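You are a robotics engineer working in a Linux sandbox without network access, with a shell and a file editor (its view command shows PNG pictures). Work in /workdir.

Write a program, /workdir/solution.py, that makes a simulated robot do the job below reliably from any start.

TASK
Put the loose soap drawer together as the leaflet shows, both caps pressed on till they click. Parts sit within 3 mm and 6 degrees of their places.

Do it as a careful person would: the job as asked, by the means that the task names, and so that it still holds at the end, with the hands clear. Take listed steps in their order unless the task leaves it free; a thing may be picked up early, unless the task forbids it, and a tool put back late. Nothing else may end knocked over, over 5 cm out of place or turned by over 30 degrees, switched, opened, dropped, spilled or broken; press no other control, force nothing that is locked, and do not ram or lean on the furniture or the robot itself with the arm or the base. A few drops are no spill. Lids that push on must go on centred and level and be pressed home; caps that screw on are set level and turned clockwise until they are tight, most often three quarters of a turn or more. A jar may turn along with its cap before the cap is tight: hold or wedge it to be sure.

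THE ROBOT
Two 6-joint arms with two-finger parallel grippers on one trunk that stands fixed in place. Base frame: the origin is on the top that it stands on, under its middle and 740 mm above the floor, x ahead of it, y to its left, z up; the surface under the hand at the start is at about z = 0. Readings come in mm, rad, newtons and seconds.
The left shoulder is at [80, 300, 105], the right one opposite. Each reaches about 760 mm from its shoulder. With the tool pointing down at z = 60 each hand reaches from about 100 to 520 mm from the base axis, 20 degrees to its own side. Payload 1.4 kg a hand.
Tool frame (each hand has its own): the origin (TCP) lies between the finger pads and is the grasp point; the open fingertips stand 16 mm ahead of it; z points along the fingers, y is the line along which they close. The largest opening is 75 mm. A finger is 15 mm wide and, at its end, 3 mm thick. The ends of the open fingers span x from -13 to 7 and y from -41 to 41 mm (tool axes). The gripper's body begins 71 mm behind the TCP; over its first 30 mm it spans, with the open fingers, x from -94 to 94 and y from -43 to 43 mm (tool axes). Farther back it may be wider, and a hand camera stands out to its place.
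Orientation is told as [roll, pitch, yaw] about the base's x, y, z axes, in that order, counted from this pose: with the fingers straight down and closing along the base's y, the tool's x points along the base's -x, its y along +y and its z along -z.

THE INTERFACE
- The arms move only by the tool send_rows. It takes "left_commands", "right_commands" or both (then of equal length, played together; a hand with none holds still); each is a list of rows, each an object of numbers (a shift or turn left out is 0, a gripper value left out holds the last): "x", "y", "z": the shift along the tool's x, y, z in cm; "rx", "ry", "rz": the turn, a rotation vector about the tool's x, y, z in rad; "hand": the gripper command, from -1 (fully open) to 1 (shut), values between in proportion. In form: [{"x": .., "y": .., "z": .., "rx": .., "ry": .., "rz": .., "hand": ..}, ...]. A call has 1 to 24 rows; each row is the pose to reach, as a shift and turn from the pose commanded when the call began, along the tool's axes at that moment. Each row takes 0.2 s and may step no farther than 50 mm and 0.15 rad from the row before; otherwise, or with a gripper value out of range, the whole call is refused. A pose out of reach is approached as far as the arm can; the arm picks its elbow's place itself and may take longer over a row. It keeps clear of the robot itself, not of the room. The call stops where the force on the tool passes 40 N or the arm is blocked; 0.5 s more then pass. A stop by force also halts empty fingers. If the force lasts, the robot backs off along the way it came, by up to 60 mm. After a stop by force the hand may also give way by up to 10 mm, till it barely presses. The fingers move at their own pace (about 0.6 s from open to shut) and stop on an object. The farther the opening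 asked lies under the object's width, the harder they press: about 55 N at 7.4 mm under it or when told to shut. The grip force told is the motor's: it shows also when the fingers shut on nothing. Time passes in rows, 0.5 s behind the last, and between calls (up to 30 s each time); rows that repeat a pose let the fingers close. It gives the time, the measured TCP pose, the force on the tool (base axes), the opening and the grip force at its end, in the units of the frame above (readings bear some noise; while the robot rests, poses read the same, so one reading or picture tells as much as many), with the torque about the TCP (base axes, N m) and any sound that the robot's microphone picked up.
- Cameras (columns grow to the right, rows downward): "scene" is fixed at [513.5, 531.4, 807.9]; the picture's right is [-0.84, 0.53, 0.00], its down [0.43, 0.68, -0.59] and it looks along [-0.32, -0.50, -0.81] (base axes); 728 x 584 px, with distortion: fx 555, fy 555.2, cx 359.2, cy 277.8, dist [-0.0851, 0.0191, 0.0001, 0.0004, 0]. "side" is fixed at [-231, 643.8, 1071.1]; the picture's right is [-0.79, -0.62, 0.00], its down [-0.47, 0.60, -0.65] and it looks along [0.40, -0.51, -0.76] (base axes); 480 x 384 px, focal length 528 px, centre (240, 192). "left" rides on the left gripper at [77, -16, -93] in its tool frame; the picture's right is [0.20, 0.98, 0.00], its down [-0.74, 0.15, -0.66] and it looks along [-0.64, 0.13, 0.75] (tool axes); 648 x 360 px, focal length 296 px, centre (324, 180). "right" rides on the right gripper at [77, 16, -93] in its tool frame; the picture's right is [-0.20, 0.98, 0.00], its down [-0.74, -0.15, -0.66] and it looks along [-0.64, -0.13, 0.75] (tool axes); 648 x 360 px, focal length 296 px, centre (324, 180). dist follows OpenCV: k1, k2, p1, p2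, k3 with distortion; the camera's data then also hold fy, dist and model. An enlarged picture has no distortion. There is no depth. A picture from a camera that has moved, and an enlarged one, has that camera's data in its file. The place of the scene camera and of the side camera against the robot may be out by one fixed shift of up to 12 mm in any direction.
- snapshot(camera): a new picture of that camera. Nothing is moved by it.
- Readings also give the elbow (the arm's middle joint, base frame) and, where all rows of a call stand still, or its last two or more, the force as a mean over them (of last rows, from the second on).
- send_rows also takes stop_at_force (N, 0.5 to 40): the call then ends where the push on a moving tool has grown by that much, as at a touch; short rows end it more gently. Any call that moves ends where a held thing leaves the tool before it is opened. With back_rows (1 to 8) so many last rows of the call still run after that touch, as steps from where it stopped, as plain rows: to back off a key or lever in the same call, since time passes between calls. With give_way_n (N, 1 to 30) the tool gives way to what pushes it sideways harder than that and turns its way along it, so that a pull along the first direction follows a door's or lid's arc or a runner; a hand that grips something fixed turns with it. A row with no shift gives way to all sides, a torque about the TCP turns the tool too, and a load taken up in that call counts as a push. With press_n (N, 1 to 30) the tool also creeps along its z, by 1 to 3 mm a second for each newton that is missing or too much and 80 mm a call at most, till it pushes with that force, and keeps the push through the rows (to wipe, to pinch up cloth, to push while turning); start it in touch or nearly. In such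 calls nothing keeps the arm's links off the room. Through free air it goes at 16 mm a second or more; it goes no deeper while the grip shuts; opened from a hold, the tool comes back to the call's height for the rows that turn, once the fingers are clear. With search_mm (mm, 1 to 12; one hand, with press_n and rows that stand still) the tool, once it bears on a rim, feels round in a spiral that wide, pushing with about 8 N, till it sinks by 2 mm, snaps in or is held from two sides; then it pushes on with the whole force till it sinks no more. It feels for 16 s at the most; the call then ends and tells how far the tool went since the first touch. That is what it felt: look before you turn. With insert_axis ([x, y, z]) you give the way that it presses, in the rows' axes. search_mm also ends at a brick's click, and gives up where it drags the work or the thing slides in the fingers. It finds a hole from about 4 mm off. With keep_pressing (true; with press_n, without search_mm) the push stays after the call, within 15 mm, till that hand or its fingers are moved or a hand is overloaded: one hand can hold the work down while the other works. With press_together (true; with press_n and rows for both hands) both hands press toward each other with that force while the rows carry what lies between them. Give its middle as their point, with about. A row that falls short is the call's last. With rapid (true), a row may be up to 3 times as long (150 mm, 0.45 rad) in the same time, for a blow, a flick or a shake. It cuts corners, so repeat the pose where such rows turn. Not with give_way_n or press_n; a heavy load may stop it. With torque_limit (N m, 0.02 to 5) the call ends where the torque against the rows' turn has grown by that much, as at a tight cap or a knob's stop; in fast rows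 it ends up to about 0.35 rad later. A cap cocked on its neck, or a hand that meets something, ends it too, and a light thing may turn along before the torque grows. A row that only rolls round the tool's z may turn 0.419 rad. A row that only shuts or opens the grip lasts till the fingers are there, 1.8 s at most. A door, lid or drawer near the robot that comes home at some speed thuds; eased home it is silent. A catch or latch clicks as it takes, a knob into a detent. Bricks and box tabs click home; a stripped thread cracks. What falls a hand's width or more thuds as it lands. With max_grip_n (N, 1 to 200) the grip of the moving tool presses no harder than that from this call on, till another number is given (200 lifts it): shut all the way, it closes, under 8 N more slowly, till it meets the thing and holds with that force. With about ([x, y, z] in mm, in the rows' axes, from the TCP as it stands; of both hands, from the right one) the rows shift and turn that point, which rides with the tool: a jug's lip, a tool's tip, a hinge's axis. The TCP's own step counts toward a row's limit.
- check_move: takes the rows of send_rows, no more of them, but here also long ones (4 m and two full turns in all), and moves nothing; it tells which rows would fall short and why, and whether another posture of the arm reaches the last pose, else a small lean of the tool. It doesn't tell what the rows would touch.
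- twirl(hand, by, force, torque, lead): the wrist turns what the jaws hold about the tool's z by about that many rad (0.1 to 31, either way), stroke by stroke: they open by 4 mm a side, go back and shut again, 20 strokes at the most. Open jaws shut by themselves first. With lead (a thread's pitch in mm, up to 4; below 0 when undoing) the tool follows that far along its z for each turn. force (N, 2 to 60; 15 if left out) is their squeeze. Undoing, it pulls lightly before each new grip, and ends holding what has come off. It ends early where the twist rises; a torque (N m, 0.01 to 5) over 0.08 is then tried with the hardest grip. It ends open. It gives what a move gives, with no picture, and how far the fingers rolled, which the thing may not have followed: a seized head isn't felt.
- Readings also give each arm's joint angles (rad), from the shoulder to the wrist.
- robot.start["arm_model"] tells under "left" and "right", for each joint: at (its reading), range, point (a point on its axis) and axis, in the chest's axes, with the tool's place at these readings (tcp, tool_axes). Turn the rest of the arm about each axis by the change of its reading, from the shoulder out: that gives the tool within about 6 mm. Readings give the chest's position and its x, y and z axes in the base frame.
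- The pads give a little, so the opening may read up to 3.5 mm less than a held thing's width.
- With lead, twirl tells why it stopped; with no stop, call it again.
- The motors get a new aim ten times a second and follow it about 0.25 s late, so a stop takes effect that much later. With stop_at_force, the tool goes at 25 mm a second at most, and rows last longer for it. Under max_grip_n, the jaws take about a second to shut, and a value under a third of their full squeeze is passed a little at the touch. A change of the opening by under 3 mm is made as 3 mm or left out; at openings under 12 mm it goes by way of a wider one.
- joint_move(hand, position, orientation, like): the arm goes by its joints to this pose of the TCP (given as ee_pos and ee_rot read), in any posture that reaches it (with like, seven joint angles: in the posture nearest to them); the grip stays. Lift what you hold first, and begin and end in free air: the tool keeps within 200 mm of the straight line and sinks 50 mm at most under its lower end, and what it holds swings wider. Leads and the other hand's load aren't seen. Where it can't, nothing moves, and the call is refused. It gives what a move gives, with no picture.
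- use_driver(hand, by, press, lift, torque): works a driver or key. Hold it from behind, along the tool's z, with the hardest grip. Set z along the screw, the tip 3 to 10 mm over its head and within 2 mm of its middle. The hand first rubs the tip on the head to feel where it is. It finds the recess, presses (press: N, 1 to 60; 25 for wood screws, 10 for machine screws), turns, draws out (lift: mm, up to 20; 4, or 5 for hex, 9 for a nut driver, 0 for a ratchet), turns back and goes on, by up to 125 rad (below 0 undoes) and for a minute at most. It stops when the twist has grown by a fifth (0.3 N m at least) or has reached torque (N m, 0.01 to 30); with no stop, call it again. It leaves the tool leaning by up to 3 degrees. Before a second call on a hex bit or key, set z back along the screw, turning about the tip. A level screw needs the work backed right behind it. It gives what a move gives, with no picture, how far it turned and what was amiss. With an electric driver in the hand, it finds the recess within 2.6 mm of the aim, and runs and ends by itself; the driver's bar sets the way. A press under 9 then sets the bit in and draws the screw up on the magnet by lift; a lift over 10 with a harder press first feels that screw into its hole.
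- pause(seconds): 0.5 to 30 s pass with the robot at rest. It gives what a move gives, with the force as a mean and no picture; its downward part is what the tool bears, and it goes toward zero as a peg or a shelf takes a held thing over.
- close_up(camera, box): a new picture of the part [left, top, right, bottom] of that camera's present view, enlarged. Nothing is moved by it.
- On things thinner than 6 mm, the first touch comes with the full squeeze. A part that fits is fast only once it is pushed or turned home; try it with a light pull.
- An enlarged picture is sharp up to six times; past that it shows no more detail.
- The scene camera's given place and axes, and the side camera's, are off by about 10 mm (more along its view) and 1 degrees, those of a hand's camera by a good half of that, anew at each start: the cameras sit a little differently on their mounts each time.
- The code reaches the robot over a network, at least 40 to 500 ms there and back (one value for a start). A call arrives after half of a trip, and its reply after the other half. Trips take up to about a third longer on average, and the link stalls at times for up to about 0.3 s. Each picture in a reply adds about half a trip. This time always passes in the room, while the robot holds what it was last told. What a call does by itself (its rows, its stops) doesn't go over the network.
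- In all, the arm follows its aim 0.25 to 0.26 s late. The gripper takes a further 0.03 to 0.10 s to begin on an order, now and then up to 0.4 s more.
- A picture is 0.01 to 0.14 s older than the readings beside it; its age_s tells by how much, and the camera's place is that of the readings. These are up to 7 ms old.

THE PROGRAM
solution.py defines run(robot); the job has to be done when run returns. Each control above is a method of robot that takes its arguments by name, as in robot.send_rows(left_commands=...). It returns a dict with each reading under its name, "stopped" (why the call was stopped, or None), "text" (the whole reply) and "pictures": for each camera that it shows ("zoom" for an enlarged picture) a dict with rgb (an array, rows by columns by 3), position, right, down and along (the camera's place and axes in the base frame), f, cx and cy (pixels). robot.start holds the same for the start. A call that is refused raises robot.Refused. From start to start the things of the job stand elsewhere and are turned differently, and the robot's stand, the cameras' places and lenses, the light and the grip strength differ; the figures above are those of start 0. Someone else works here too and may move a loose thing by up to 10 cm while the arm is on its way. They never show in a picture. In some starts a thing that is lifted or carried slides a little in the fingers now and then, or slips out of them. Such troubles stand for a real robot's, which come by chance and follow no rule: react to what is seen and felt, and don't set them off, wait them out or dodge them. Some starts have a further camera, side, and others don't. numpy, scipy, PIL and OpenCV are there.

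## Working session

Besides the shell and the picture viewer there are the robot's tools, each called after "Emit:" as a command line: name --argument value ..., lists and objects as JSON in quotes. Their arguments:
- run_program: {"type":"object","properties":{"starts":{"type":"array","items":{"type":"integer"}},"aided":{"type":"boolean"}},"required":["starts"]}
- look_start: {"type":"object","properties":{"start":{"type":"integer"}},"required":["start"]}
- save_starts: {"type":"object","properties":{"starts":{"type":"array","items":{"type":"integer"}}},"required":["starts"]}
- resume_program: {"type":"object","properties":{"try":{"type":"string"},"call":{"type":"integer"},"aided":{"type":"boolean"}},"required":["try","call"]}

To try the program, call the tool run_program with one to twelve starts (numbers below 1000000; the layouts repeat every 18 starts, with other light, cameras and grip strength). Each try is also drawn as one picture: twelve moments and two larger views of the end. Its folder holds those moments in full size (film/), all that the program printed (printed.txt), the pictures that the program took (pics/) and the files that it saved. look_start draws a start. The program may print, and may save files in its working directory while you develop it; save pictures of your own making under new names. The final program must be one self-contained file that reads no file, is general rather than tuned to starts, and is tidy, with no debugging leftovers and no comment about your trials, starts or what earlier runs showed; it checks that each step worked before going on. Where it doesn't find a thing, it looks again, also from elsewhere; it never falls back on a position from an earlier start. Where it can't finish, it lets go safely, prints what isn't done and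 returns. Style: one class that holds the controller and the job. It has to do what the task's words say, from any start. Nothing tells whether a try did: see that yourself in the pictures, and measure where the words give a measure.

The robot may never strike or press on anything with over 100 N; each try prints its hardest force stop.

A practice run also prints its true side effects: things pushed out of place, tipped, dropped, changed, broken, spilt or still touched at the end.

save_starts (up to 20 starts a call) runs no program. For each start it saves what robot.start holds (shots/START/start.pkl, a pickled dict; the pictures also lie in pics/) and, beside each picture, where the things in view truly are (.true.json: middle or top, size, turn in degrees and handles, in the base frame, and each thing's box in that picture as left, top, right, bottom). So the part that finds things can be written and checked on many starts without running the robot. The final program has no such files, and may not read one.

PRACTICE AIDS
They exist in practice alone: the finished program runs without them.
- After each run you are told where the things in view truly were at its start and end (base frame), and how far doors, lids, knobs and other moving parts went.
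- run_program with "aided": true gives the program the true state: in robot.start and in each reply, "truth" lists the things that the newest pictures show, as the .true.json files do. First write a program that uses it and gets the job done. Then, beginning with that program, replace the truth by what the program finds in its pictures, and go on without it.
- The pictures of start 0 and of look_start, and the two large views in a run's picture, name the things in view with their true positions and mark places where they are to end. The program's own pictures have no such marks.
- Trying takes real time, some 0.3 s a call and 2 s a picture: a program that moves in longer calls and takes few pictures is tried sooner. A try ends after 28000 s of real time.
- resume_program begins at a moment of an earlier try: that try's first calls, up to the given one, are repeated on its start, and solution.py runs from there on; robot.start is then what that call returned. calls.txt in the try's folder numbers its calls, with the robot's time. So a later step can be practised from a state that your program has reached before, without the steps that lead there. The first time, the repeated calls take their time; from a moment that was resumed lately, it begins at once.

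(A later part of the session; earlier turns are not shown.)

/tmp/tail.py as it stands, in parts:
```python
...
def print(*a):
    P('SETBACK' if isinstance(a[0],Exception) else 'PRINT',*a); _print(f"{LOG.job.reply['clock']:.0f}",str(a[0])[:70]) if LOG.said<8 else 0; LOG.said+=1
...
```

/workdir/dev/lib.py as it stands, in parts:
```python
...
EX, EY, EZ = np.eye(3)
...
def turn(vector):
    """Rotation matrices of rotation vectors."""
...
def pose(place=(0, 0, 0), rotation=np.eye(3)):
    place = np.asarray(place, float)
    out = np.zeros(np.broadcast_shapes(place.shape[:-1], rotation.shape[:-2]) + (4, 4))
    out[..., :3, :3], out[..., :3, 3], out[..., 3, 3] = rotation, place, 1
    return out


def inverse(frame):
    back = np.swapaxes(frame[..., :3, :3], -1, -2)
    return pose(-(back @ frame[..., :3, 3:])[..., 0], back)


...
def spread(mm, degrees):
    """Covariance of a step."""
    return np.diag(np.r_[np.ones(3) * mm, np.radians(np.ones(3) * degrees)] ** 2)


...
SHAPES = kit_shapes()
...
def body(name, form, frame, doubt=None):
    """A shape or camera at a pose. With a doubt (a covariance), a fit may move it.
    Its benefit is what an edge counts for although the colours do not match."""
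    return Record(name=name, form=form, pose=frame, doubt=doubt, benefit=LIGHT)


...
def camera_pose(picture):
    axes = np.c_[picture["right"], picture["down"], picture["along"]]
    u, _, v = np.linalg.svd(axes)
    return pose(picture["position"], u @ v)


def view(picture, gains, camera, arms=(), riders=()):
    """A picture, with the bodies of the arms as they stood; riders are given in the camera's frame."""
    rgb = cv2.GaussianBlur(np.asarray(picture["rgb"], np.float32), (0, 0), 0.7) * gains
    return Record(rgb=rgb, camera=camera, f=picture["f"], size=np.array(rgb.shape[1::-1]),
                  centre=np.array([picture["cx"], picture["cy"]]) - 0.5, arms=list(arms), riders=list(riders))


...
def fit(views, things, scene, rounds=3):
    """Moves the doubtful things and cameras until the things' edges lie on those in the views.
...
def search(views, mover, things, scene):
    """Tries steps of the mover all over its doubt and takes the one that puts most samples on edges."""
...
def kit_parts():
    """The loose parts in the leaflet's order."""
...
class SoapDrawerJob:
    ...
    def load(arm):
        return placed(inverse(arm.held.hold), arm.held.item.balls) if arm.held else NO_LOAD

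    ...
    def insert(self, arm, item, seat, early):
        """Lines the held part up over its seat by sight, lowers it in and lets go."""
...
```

```bash
cd /workdir && cmp solution.py runs/033_start313/solution.py && echo same-file
cat > /tmp/off2.py <<'E'
import numpy as np
D={300:[(380,96,-96),(379,85),(353,57),(433,122),(414,49),(319,59),(354,132),(282,107),(439,46),(458,120)],
301:[(344,17,-87),(345,5),(325,-27),(393,50),(384,-27),(290,-30),(313,47),(245,12),(409,-26),(418,52)],
302:[(376,33,-88),(377,21),(356,-11),(425,65),(416,-9),(322,-14),(346,63),(278,29),(441,-9),(450,67)],
303:[(361,84,-97),(360,73),(334,45),(415,109),(394,36),(300,48),(335,119),(263,96),(419,33),(439,107)],
304:[(351,77,-80),(353,65),(337,31),(395,116),(396,39),(302,21),(315,103),(254,60),(421,44),(419,121)],
305:[(388,45,-101),(386,33),(358,7),(443,66),(417,-5),(324,12),(365,83),(291,64),(442,-10),(468,63)],
306:[(353,115,-88),(353,103),(332,71),(401,147),(392,72),(295,69),(321,146),(254,112),(417,72),(426,149)],
307:[(285,90,-89),(285,78),(264,47),(335,122),(325,46),(229,46),(255,122),(187,88),(350,47),(360,123)],
308:[(342,-21,-97),(341,-33),(315,-62),(395,4),(375,-72),(281,-59),(317,14),(245,-9),(400,-75),(421,1)],
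309:[(345,59,-89),(346,47),(324,16),(394,91),(385,16),(290,15),(314,90),(247,57),(410,17),(420,93)],
311:[(378,9,-80),(379,-2),(364,-37),(421,49),(424,-29),(328,-45),(343,36),(280,-8),(448,-25),(446,54)],
313:[(343,-53,-103),(340,-64),(312,-90),(399,-34),(370,-106),(278,-84),(321,-15),(247,-30),(395,-112),(423,-39)]}
N=np.array([(0,-12),(-22,-43),(50,31),(37.7,-43.8),(-57.2,-43.8),(-30,32),(-98.7,0),(62.7,-43.8),(75,32)])
print('     long short gate cup sieve float panel siphon catch')
for k,v in D.items():
    a=np.radians(v[0][2]+90); R=np.array([[np.cos(a),-np.sin(a)],[np.sin(a),np.cos(a)]])
    print(k,np.round(np.linalg.norm((np.array(v[1:])-v[0][:2])@R-N,axis=1),1))
E
python /tmp/off2.py
python - <<'E'
from PIL import Image, ImageDraw
import glob
ds=sorted(glob.glob('/workdir/runs/033_start*'))
o=Image.new('RGB',(1458,1080))
for k,d in enumerate(ds):
    f=sorted(glob.glob(d+'/pics/*.png'))[-1]
    i=Image.open(f).convert('RGB').resize((486,270)); ImageDraw.Draw(i).text((4,4),d[-3:],fill='yellow')
    o.paste(i,(486*(k%3),270*(k//3)))
o.save('/tmp/e.jpg',quality=90)
E
```

```text
same-file
     long short gate cup sieve float panel siphon catch
300 [1.  1.6 0.4 1.2 0.7 1.1 0.7 1.2 0.1]
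301 [0.4 0.7 0.9 2.2 0.9 0.7 0.5 2.5 1.2]
302 [0.6 0.6 0.7 0.9 2.  1.4 0.8 0.9 0.6]
303 [1.  1.  0.7 0.9 1.2 0.4 0.  1.1 0.5]
304 [0.2 0.3 0.3 1.4 2.9 0.9 0.2 1.  0.6]
305 [0.4 0.2 0.1 0.4 1.  0.9 0.2 0.8 0.9]
306 [0.4 0.6 1.1 0.6 2.4 0.9 0.6 1.4 1. ]
307 [0.2 0.5 0.6 1.8 0.9 0.8 0.7 1.6 0.6]
308 [0.5 1.  0.5 3.1 1.9 1.  1.  3.1 0.9]
309 [0.8 0.5 0.5 1.5 1.6 0.6 0.7 1.7 0.9]
311 [1.4 0.3 1.2 1.9 1.6 0.7 0.8 1.9 0.6]
313 [0.8 0.1 0.3 1.8 1.3 0.1 0.8 2.3 0.4]
```

View /tmp/e.jpg

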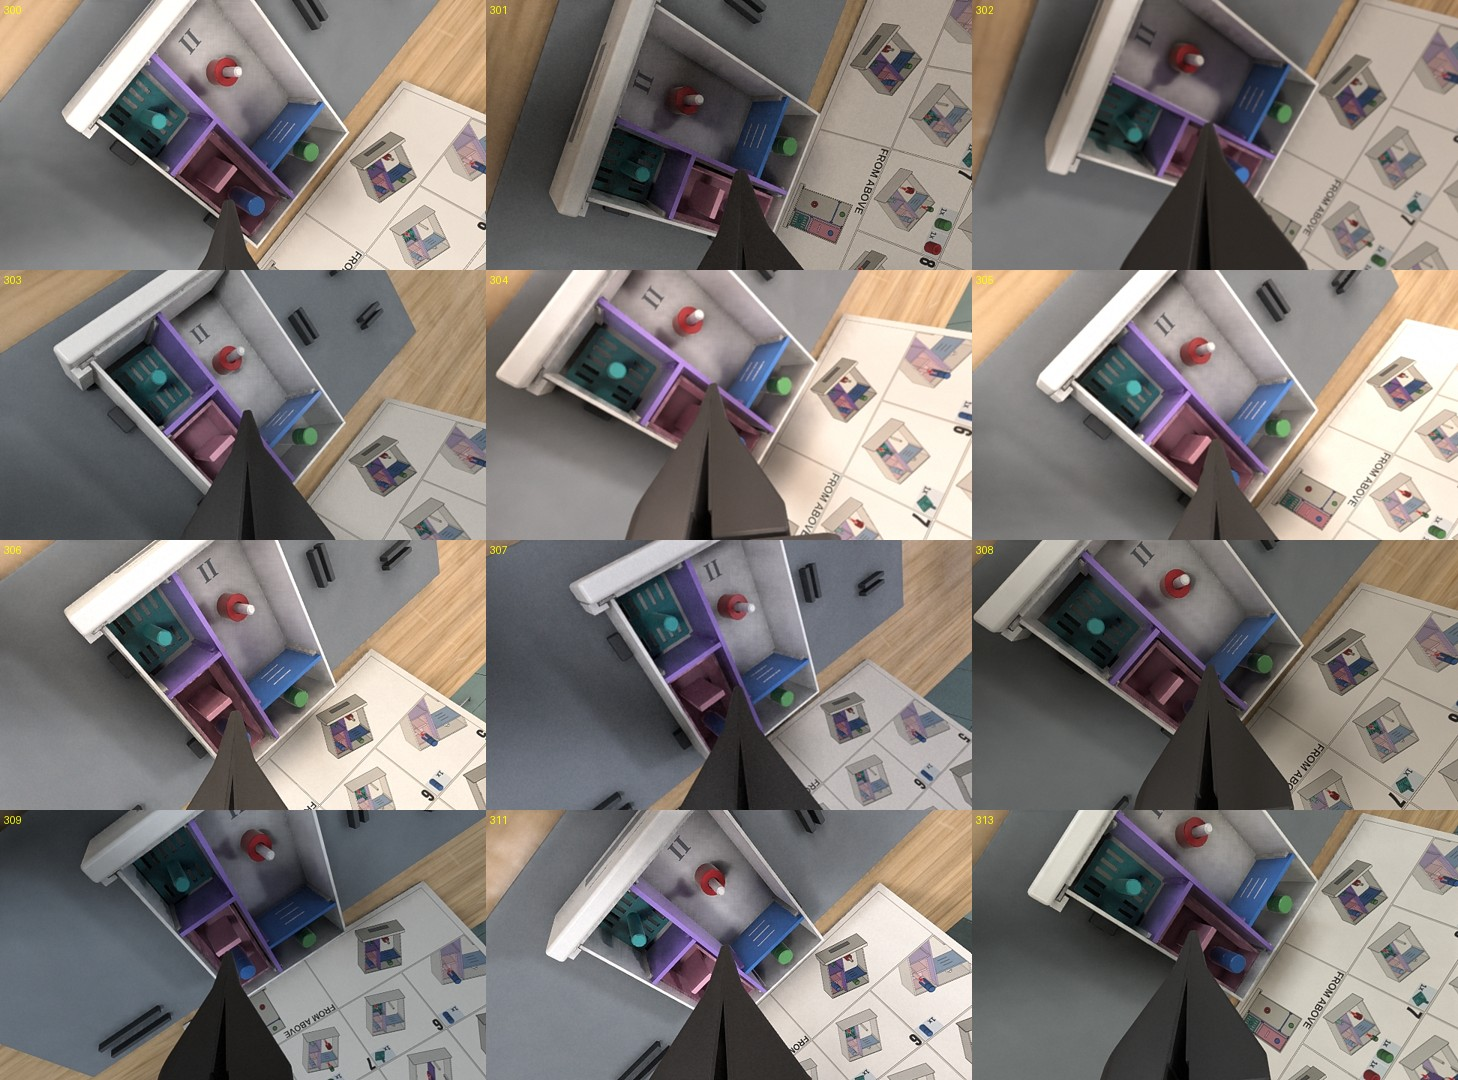

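```bash
cd /workdir; ls shots | head -30; ls shots/2/pics; python - <<'E'
import json,glob
for f in glob.glob('/workdir/shots/2/pics/*scene*.true.json'):
    print(open(f).read()[:1500])
E
ls v | head -60
```

```text
0
1
10
1003
11
12
13
14
15
16
17
18
19
2
20
3
31
4
49
5
6
7
8
9
000_left.json
000_left.png
000_left.true.json
000_right.json
000_right.png
000_right.true.json
000_scene.json
000_scene.png
000_scene.true.json
000_side.json
000_side.png
000_side.true.json
{"time_s": 0.0, "things": [{"name": "long divider", "centre": [350.0, 124.0, 40.0], "size": [14.0, 183.0, 55.0], "yaw": -97.0, "tilt": 0, "foot_top_z": [12.0, 67.0], "box": [412, 283, 440, 357]}, {"name": "short divider", "centre": [423.0, 221.0, 40.0], "size": [57.0, 4.0, 55.0], "yaw": -97.0, "tilt": 0, "foot_top_z": [12.0, 67.0], "box": [465, 320, 493, 342]}, {"name": "liquid gate", "centre": [343.0, 230.0, 40.0], "size": [81.0, 4.0, 55.0], "yaw": -97.0, "tilt": 0, "foot_top_z": [12.0, 67.0], "box": [448, 294, 485, 317]}, {"name": "softener cup", "centre": [309.0, -181.0, 39.0], "size": [53.0, 106.0, 54.0], "yaw": -42.0, "tilt": 0, "foot_top_z": [12.0, 66.0], "box": [269, 322, 316, 364]}, {"name": "prewash sieve", "centre": [217.0, -314.0, 38.0], "size": [52.0, 57.0, 52.0], "yaw": -161.0, "tilt": 0, "foot_top_z": [12.0, 64.0], "box": [202, 318, 225, 338]}, {"name": "level float", "centre": [228.0, 126.0, 23.0], "size": [24.0, 24.0, 22.0], "yaw": -23.0, "tilt": 0, "foot_top_z": [12.0, 34.0], "box": [399, 282, 409, 295]}, {"name": "drawer front panel", "centre": [421.0, -273.0, 47.0], "size": [176.0, 21.0, 70.0], "yaw": 82.0, "tilt": 0, "foot_top_z": [12.0, 82.0], "box": [214, 370, 303, 410]}, {"name": "siphon cap", "centre": [393.0, -167.0, 22.0], "size": [19.0, 19.0, 42.0], "yaw": -27.0, "tilt": 90, "foot_top_z":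 [12.0, 31.0], "box": [302, 362, 310, 383]}, {"name": "release catch", "centre": [278.0, -363.0, 10.0], "size": [18.0, 18.0, 20.0], "yaw": 59.0, "tilt": 0, "foot_to
a.jpg
a.png
all0.png
all1.png
all2.png
b.png
b13.png
b36.png
b37.png
b38.png
b41.png
b42.png
b43.png
b44.png
b48.png
b50.png
b51.png
b53.png
c.png
```

```bash
cd /workdir && grep -n "^def fit" -A75 solution.py; grep -n "^def search" -A30 solution.py; grep -n "def anchor" -A32 solution.py; grep -n "def landmarks" -A6 solution.py; grep -n "gains" solution.py; cat runs/033_start308/pics/$(ls runs/033_start308/pics | grep json | tail -1)
```

```text
461:def fit(views, things, scene, rounds=3):
462-    """Moves the doubtful things and cameras until the things' edges lie on those in the views.
463-
464-    Each mover gets its remaining covariance as .left, each thing and camera its share of matched
465-    samples as .score and their number as .count."""
466-    movers = list({id(m): m for m in [v.camera for v in views] + things if m.doubt is not None}.values())
467-    slots = {id(m): slice(6 * i, 6 * i + 6) for i, m in enumerate(movers)}
468-    priors = [(m.pose.copy(), np.linalg.inv(m.doubt)) for m in movers]
469-    for mover in movers:
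470-        mover.left = mover.doubt
471-    lines = []
472-    for lap in range(rounds if movers else 0):
473-        lines = [outline(seen, thing, scene) for seen in views for thing in things
474-                 if thing.doubt is not None or seen.camera.doubt is not None]
475-        lines = [line for line in lines if len(line.index) > 2]
476-        for line in lines:
477-            line.floor = noise(line)
478-            line.blur = np.sqrt(sum(((rate @ (4 * m.left * (lap > 0) + m.doubt * 0.08 ** lap)) * rate).sum(1)
479-                                    for m, rate in sensitivity(line)[1]))
480-            find_peaks(line, int(np.clip(2.2 * np.percentile(line.blur, 80) + 3, 4, 60)))
481-        for sweep in range(7):
482-            normal, pull = np.zeros((6 * len(movers),) * 2), np.zeros(6 * len(movers))
483-            for mover, (start, firm) in zip(movers, priors):
484-                normal[slots[id(mover)], slots[id(mover)]] = firm
485-                pull[slots[id(mover)]] = firm @ step_to(mover.pose, start)
486-            for line in lines:
487-                offset, rates = sensitivity(line)
488-                blur = np.hypot(1.5 * line.floor, line.blur * 0.72 ** sweep)
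489-                miss, sure = match(line, offset, blur)
490-                weight = 0.25 * sure / (line.floor ** 2 + 0.1 * blur ** 2)
491-                for mover, rate in rates:
492-                    pull[slots[id(mover)]] += rate.T @ (weight * miss)
493-                    for other, other_rate in rates:
494-                        normal[slots[id(mover)], slots[id(other)]] += rate.T @ (weight[:, None] * other_rate)
495-            covariance = np.linalg.inv(normal)
496-            step = covariance @ pull
497-            for mover in movers:
498-                mover.pose = nudged(mover.pose, step[slots[id(mover)]])
499-                mover.left = covariance[slots[id(mover)], slots[id(mover)]]
500-    for item in things + [seen.camera for seen in views]:
501-        found = [agreement(line) for line in lines if line.thing is item or line.seen.camera is item]
502-        item.count = sum(len(f) for f in found)
503-        item.score = sum(f.sum() for f in found) / max(item.count, 1)
504-    return lines
505-
506-
507-def agreement(line):
508-    return match(line, sensitivity(line)[0], 1.5 * noise(line))[1] * 1.25
509-
510-
511-def search(views, mover, things, scene):
512-    """Tries steps of the mover all over its doubt and takes the one that puts most samples on edges."""
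513-    lines = [outline(seen, thing, scene, most=200) for seen in views for thing in things
514-             if mover is thing or mover is seen.camera]
515-    lines, root = [line for line in lines if len(line.index) > 2], np.linalg.cholesky(mover.doubt)
516-    if not lines:
517-        return
518-    for line in lines:
519-        line.rate = next(rate for owner, rate in sensitivity(line)[1] if owner is mover) @ root
520-        line.span = np.linalg.norm(line.rate, axis=1).mean()
521-        line.reach = int(min(3 * line.span, 120)) + 3
522-        line.table = profiles(line, line.reach)[1].astype(np.float32)
523-    rates = np.vstack([line.rate / line.span for line in lines])
524-    _, gain, axes = np.linalg.svd(rates / np.sqrt(len(rates)), full_matrices=False)
525-    steps = CHANCE.normal(size=(7000, 6)) * 1.2
526-    for width in (0.2, 0.14, 0.1, 0.06, 0.03):
527-        total = -0.004 * len(rates) * (steps ** 2).sum(1)
528-        for line in lines:
529-            size = 2 * int(width * line.span / 2 + 0.5) + 1
530-            table = cv2.blur(cv2.dilate(line.table, np.ones((1, size))), (size, 1))
531-            at = np.clip(steps @ line.rate.T + line.reach + 0.5, 0, 2 * line.reach).astype(int)
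532-            total += table.ravel()[at + np.arange(len(table)) * table.shape[1]].sum(1)
533-        best = steps[np.argsort(-total)[:40]]
534-        scatter = CHANCE.normal(size=(40, 40, 6)) * np.minimum(0.4 * width / gain, 0.5) @ axes
535-        steps = np.vstack([best, (best[:, None] + scatter).reshape(-1, 6)])
536-    mover.pose = nudged(mover.pose, root @ best[0])
511:def search(views, mover, things, scene):
512-    """Tries steps of the mover all over its doubt and takes the one that puts most samples on edges."""
513-    lines = [outline(seen, thing, scene, most=200) for seen in views for thing in things
514-             if mover is thing or mover is seen.camera]
515-    lines, root = [line for line in lines if len(line.index) > 2], np.linalg.cholesky(mover.doubt)
516-    if not lines:
517-        return
518-    for line in lines:
519-        line.rate = next(rate for owner, rate in sensitivity(line)[1] if owner is mover) @ root
520-        line.span = np.linalg.norm(line.rate, axis=1).mean()
521-        line.reach = int(min(3 * line.span, 120)) + 3
522-        line.table = profiles(line, line.reach)[1].astype(np.float32)
523-    rates = np.vstack([line.rate / line.span for line in lines])
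524-    _, gain, axes = np.linalg.svd(rates / np.sqrt(len(rates)), full_matrices=False)
525-    steps = CHANCE.normal(size=(7000, 6)) * 1.2
526-    for width in (0.2, 0.14, 0.1, 0.06, 0.03):
527-        total = -0.004 * len(rates) * (steps ** 2).sum(1)
528-        for line in lines:
529-            size = 2 * int(width * line.span / 2 + 0.5) + 1
530-            table = cv2.blur(cv2.dilate(line.table, np.ones((1, size))), (size, 1))
531-            at = np.clip(steps @ line.rate.T + line.reach + 0.5, 0, 2 * line.reach).astype(int)
532-            total += table.ravel()[at + np.arange(len(table)) * table.shape[1]].sum(1)
533-        best = steps[np.argsort(-total)[:40]]
534-        scatter = CHANCE.normal(size=(40, 40, 6)) * np.minimum(0.4 * width / gain, 0.5) @ axes
535-        steps = np.vstack([best, (best[:, None] + scatter).reshape(-1, 6)])
536-    mover.pose = nudged(mover.pose, root @ best[0])
537-
538-
539-# ---------------------------------------------------------------- the arm
540-# Joints are counted alike on both arms: swivel, shoulder, elbow, wrist pitch, wrist yaw, roll.
541-
1630:    def anchor(self, seen):
1631-        """Finds a view's camera against the drawer and its board. Tells whether that worked."""
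1632-        camera, marks, found = seen.camera, self.landmarks(), []
1633-        start, doubt = camera.pose, camera.doubt
1634-        for wide in (False, True)[int(np.trace(doubt[3:, 3:]) > np.radians(1.0) ** 2):]:
1635-            camera.pose, camera.doubt = start, doubt
1636-            if wide:
1637-                camera.doubt = doubt + spread(2.5, 0.5)
1638-                search([seen], camera, marks, self.scene())
1639-                camera.doubt = doubt / 6 + ARM_PLAY
1640-            fit([seen], marks, self.scene())
1641-            found.append(dict(vars(camera), score=camera.score - 0.02 * len(found)))
1642-            if camera.score > 0.82:
1643-                break
1644-        vars(camera).update(max(found, key=lambda state: state["score"]))
1645-        if camera.count < 60 or camera.score < 0.55:
1646-            camera.pose, camera.doubt = start, doubt
1647-            return False
1648-        camera.doubt = 3 * camera.left
1649-        return True
1650-
1651-    def glance(self, arm):
1652-        """A hand's whole view, which also adds to the calibration of its arm."""
1653-        seen = self.shoot(self.lens(arm.hand))
1654-        camera = seen.camera
1655-        if self.anchor(seen) and camera.count > 150:
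1656-            arm.sightings.append((camera.joints, camera.pose, camera.left))
1657-            calibrate(arm)
1658-            arm.slip = pose()
1659-        self.follow(camera)
1660-        return seen
1661-
1662-    def follow(self, camera):
1627:    def landmarks(self):
1628-        return [thing for name, thing in self.world.items() if name in {"drawer", "board", "clips"} | self.seated]
1629-
1630-    def anchor(self, seen):
1631-        """Finds a view's camera against the drawer and its board. Tells whether that worked."""
1632-        camera, marks, found = seen.camera, self.landmarks(), []
1633-        start, doubt = camera.pose, camera.doubt
328:def view(picture, gains, camera, arms=(), riders=()):
330:    rgb = cv2.GaussianBlur(np.asarray(picture["rgb"], np.float32), (0, 0), 0.7) * gains
1409:        self.gains = {name: np.ones(3, np.float32) for name in self.pictures}
1603:            return view(self.pictures[name], self.gains[name], Record(**vars(self.fixed[name]), arm=None), arms)
1608:        return view(self.pictures[name], self.gains[name], camera, arms + arm_bodies(arm, joints, 0)[4:7], riders)
1619:        return view(picture, self.gains[lens.camera.name], lens.camera, lens.arms, lens.riders)
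1631:        """Finds a view's camera against the drawer and its board. Tells whether that worked."""
1712:        own.append(view(self.pictures[arm.hand], self.gains[arm.hand], camera))
1725:        """Finds the drawer, and against it the cameras of the views and both arms. Tells whether all that fits."""
1776:        for name in self.gains:
1778:            self.gains[name] = self.gains[name] * (gains := white_balance(mine, self.scene()))
1780:                seen.rgb = seen.rgb * gains
{"position": [287.2, -59.9, 295.3], "right": [0.7625, 0.5416, 0.354], "down": [0.4961, -0.8406, 0.2177], "along": [0.4154, 0.0096, -0.9096], "f": 365.2, "cx": 325.8, "cy": 221.9, "age_s": 0.073}
```

```bash
cd /workdir && cat > dev/fine.py <<'E'
import sys,glob,json; sys.path.insert(0,'/workdir/dev')
import numpy as np
from PIL import Image
from lib import *
from multiprocessing import Pool
D={300:(380,96,-96),301:(344,17,-87),302:(376,33,-88),303:(361,84,-97),304:(351,77,-80),305:(388,45,-101),306:(353,115,-88),307:(285,90,-89),308:(342,-21,-97),309:(345,59,-89),311:(378,9,-80),313:(343,-53,-103)}
def one(k):
    x,y,a=D[k]; F=pose((x,y,12),turn(EZ*np.radians(a+90)))
    W={n:body(n,SHAPES[n],F) for n in ('drawer','board','clips','table')}
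    for p in kit_parts(): W[p.name]=body(p.name,p.form,W[p.host].pose@p.seat)
    sc=list(W.values()); free=['softener cup','prewash sieve','siphon cap']
    marks=[t for n,t in W.items() if n not in free+['table']]; V=[]
    for f in sorted(glob.glob(f'runs/033_start{k}/pics/*.png'))[-4:]:
        j=json.load(open(f[:-4]+'.json')); j['rgb']=np.array(Image.open(f).convert('RGB')); best=None
        for t in range(6):
            c=body('c',None,camera_pose(j),spread(14,4)); v=view(j,np.ones(3,np.float32),c)
            search([v],c,marks,sc); c.doubt=spread(6,1.5); search([v],c,marks,sc); c.doubt=spread(4,1); fit([v],marks,sc,4)
            if best is None or c.score>best.camera.score: best=v
            if c.score>.75: break
        if best.camera.score>.55: V.append(best)
    for n in free: W[n].doubt=spread(np.array([2,2,.2]),np.array([.2,.2,1.5]))
    fit(V,marks+[W[n] for n in free],sc,4); fit(V,marks+[W[n] for n in free],sc,3)
    return f"{k} cams {[round(float(v.camera.score),2) for v in V]} "+' '.join(f"{n.split()[1]} {np.round((inverse(F)@W[n].pose)[:2,3],1)} ({W[n].score:.2f})" for n in free)
with Pool(4) as p: print('\n'.join(p.map(one,D)))
E
OMP_NUM_THREADS=1 timeout 550 python dev/fine.py
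```

```text
300 cams [0.7, 0.75, 0.77, 0.8] cup [ 38.7 -43.6] (0.75) sieve [-56.4 -44.7] (0.75) cap [ 63.6 -43.7] (0.45)
301 cams [0.76, 0.76, 0.67, 0.7] cup [ 37.3 -45.8] (0.68) sieve [-56.7 -43.8] (0.59) cap [ 62.3 -45.7] (0.21)
302 cams [0.72, 0.82, 0.62, 0.64] cup [ 38.4 -43.6] (0.46) sieve [-56.8 -44.5] (0.50) cap [ 63.4 -44.1] (0.32)
303 cams [0.67, 0.68, 0.69, 0.7] cup [ 38.2 -43.8] (0.28) sieve [-56.5 -44.2] (0.79) cap [ 63. -44.] (0.33)
304 cams [0.74, 0.78, 0.64, 0.67] cup [ 38.5 -45.1] (0.53) sieve [-57.8 -45.7] (0.67) cap [ 63.1 -45.3] (0.22)
305 cams [0.75, 0.76, 0.71, 0.75] cup [ 38. -44.] (0.64) sieve [-57.  -44.4] (0.67) cap [ 62.9 -44.2] (0.27)
306 cams [0.7, 0.72, 0.76, 0.76] cup [ 38.1 -43.8] (0.62) sieve [-59.1 -44.3] (0.78) cap [ 62.9 -44.1] (0.27)
307 cams [0.76, 0.77, 0.73, 0.73] cup [ 38.7 -44.3] (0.53) sieve [-57.  -44.1] (0.60) cap [ 63.8 -44.3] (0.24)
308 cams [0.73, 0.83, 0.67, 0.66] cup [ 38.8 -45.8] (0.55) sieve [-56.5 -44.8] (0.75) cap [ 63.4 -46. ] (0.28)
309 cams [0.71, 0.75, 0.76, 0.75] cup [ 38.5 -44. ] (0.36) sieve [-56.5 -43.5] (0.72) cap [ 63.5 -44.1] (0.55)
311 cams [0.67, 0.76, 0.71, 0.7] cup [ 38.8 -45.6] (0.50) sieve [-57.8 -44.9] (0.70) cap [ 63.6 -45.6] (0.27)
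313 cams [0.76, 0.82, 0.68, 0.72] cup [ 38.9 -45.7] (0.67) sieve [-56.4 -45.1] (0.71) cap [ 63.6 -45.6] (0.53)
```

```bash
cd /workdir && ls -la v | awk '{print $5,$9}' | tr '\n' ' '; ls runs | head -20; ls runs/00[1-4]*/pics | head -60
```

```text
  4096 . 4096 .. 207584 a.jpg 2416947 a.png 4000056 all0.png 4010943 all1.png 4158490 all2.png 1109388 b.png 2852677 b13.png 2774683 b36.png 2771338 b37.png 2798133 b38.png 2746942 b41.png 2866766 b42.png 2870670 b43.png 2574484 b44.png 2758344 b48.png 2792246 b50.png 2900645 b51.png 2831366 b53.png 2319708 c.png 002_start1
003_start13
004_start13
006_start13
006_start3
006_start4
007_start1
007_start10
007_start11
007_start12
007_start13
007_start14
007_start17
007_start4
007_start7
007_start9
008_start10
008_start4
008_start9
009_start13
runs/002_start1/pics:
000_scene.png

runs/003_start13/pics:
004_zoom.png
```

```bash
cd /workdir && ls runs/002_start1 runs/003_start13 runs/004_start13 | head -50; python - <<'E'
from PIL import Image
import glob
fs=[f for d in ('002_start1','003_start13','004_start13') for f in sorted(glob.glob(f'/workdir/runs/{d}/*.png')+glob.glob(f'/workdir/runs/{d}/pics/*.png')) if 'film' not in f]
print(len(fs))
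from PIL import ImageDraw
n=len(fs); o=Image.new('RGB',(5*300,200*((n+4)//5)))
for k,f in enumerate(fs):
    i=Image.open(f).convert('RGB').resize((300,200)); ImageDraw.Draw(i).text((3,3),f[14:],fill='red'); o.paste(i,(300*(k%5),200*(k//5)))
o.save('/tmp/e.jpg',quality=88)
E
```

```text
runs/002_start1:
pics

runs/003_start13:
calls.txt
film.png
pics
printed.txt
solution.py

runs/004_start13:
calls.txt
film.png
printed.txt
solution.py
2
```

View /tmp/e.jpg

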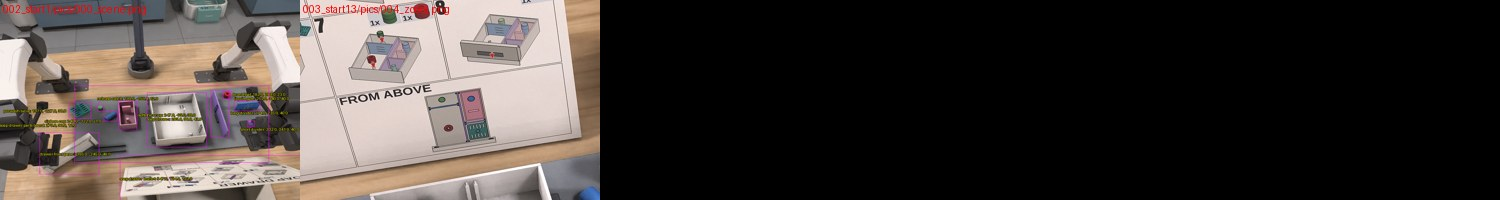

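```bash
cd /workdir && python - <<'E'
from PIL import Image
i=Image.open('runs/003_start13/pics/004_zoom.png').convert('RGB'); w,h=i.size; print(w,h)
b=(int(.39*w),int(.41*h),int(.68*w),int(.79*h)); print(b)
i.crop(b).resize(((b[2]-b[0])*6,(b[3]-b[1])*6),Image.BICUBIC).save('/tmp/e.jpg',quality=95)
E
```

```text
728 581
(283, 238, 495, 458)
```

View /tmp/e.jpg

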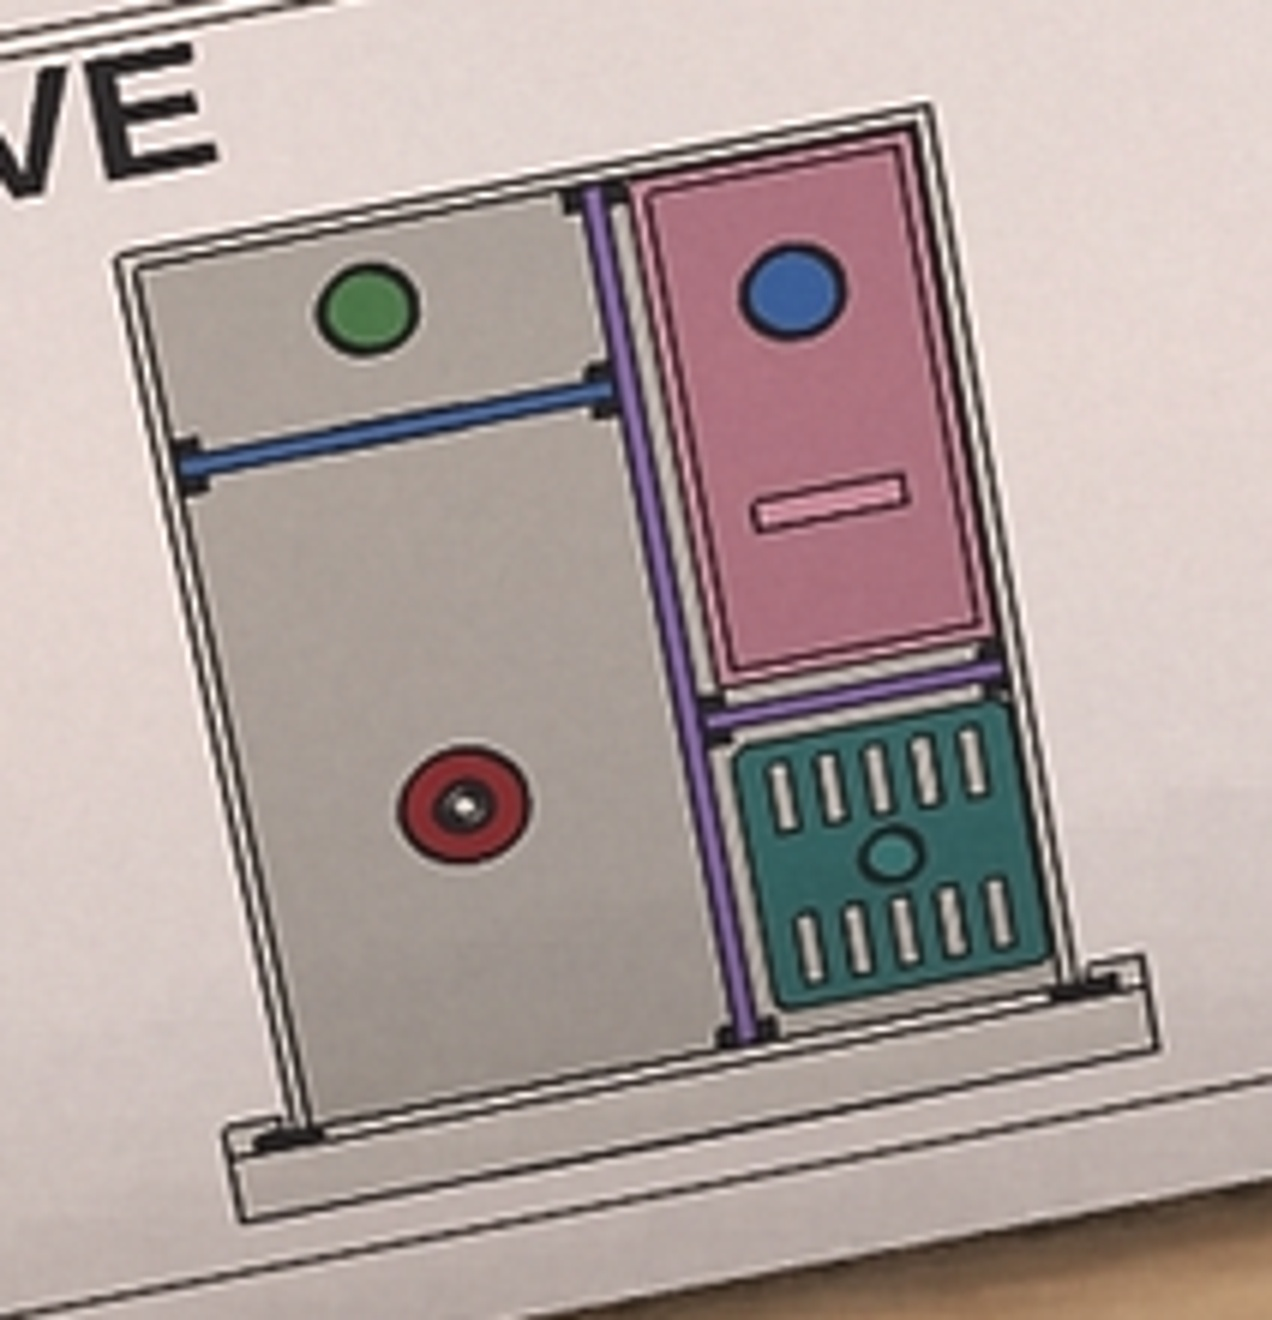

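```bash
cd /workdir && python - <<'E'
import numpy as np, cv2
px=np.array([(115,258),(930,104),(368,309),(464,804),(243,1222),(1158,1048),(137,268),(914,124)],float)
mm=np.array([(95,75),(95,-75),(75,32),(-30,32),(-109.2,88),(-109.2,-88),(92,72),(92,-72)],float)
H,_=cv2.findHomography(px,mm); T=lambda p: cv2.perspectiveTransform(np.array([p],float),H)[0]
print('residual',np.abs(T(px)-mm).max().round(2))
cap,sv=T([(793,292),(892,855)]); print('leaflet cap',cap.round(1),'cup',(cap-[25,0]).round(1),'sieve',sv.round(1))
C=np.array([(38.7,-43.6),(37.3,-45.8),(38.4,-43.6),(38.2,-43.8),(38.5,-45.1),(38,-44),(38.1,-43.8),(38.7,-44.3),(38.8,-45.8),(38.5,-44),(38.8,-45.6),(38.9,-45.7)])
S=np.array([(-56.4,-44.7),(-56.7,-43.8),(-56.8,-44.5),(-56.5,-44.2),(-57.8,-45.7),(-57,-44.4),(-59.1,-44.3),(-57,-44.1),(-56.5,-44.8),(-56.5,-43.5),(-57.8,-44.9),(-56.4,-45.1)])
print('cup  ',np.linalg.norm(C-(cap-[25,0]),axis=1).round(1)); print('sieve',np.linalg.norm(S-sv,axis=1).round(1))
E
cmp solution.py runs/033_start300/solution.py && echo final-unchanged; grep -H "slipped\|not got hold\|met something" runs/033_start*/printed.txt
```

```text
residual 0.3
leaflet cap [ 62.6 -44.8] cup [ 37.6 -44.8] sieve [-57.4 -44.7]
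cup   [1.6 1.  1.4 1.2 0.9 0.9 1.1 1.2 1.6 1.2 1.4 1.6]
sieve [1.  1.1 0.6 1.  1.1 0.5 1.8 0.7 0.9 1.5 0.5 1. ]
final-unchanged
runs/033_start301/printed.txt:the level float has slipped from the left hand
runs/033_start302/printed.txt:the long divider has slipped from the right hand
runs/033_start307/printed.txt:the long divider has slipped from the left hand
runs/033_start307/printed.txt:the release catch has slipped from the left hand
runs/033_start313/printed.txt:the left hand has not got hold of the release catch
runs/033_start313/printed.txt:the release catch has slipped from the right hand
runs/033_start313/printed.txt:the left hand has met something on its way to the release catch
```

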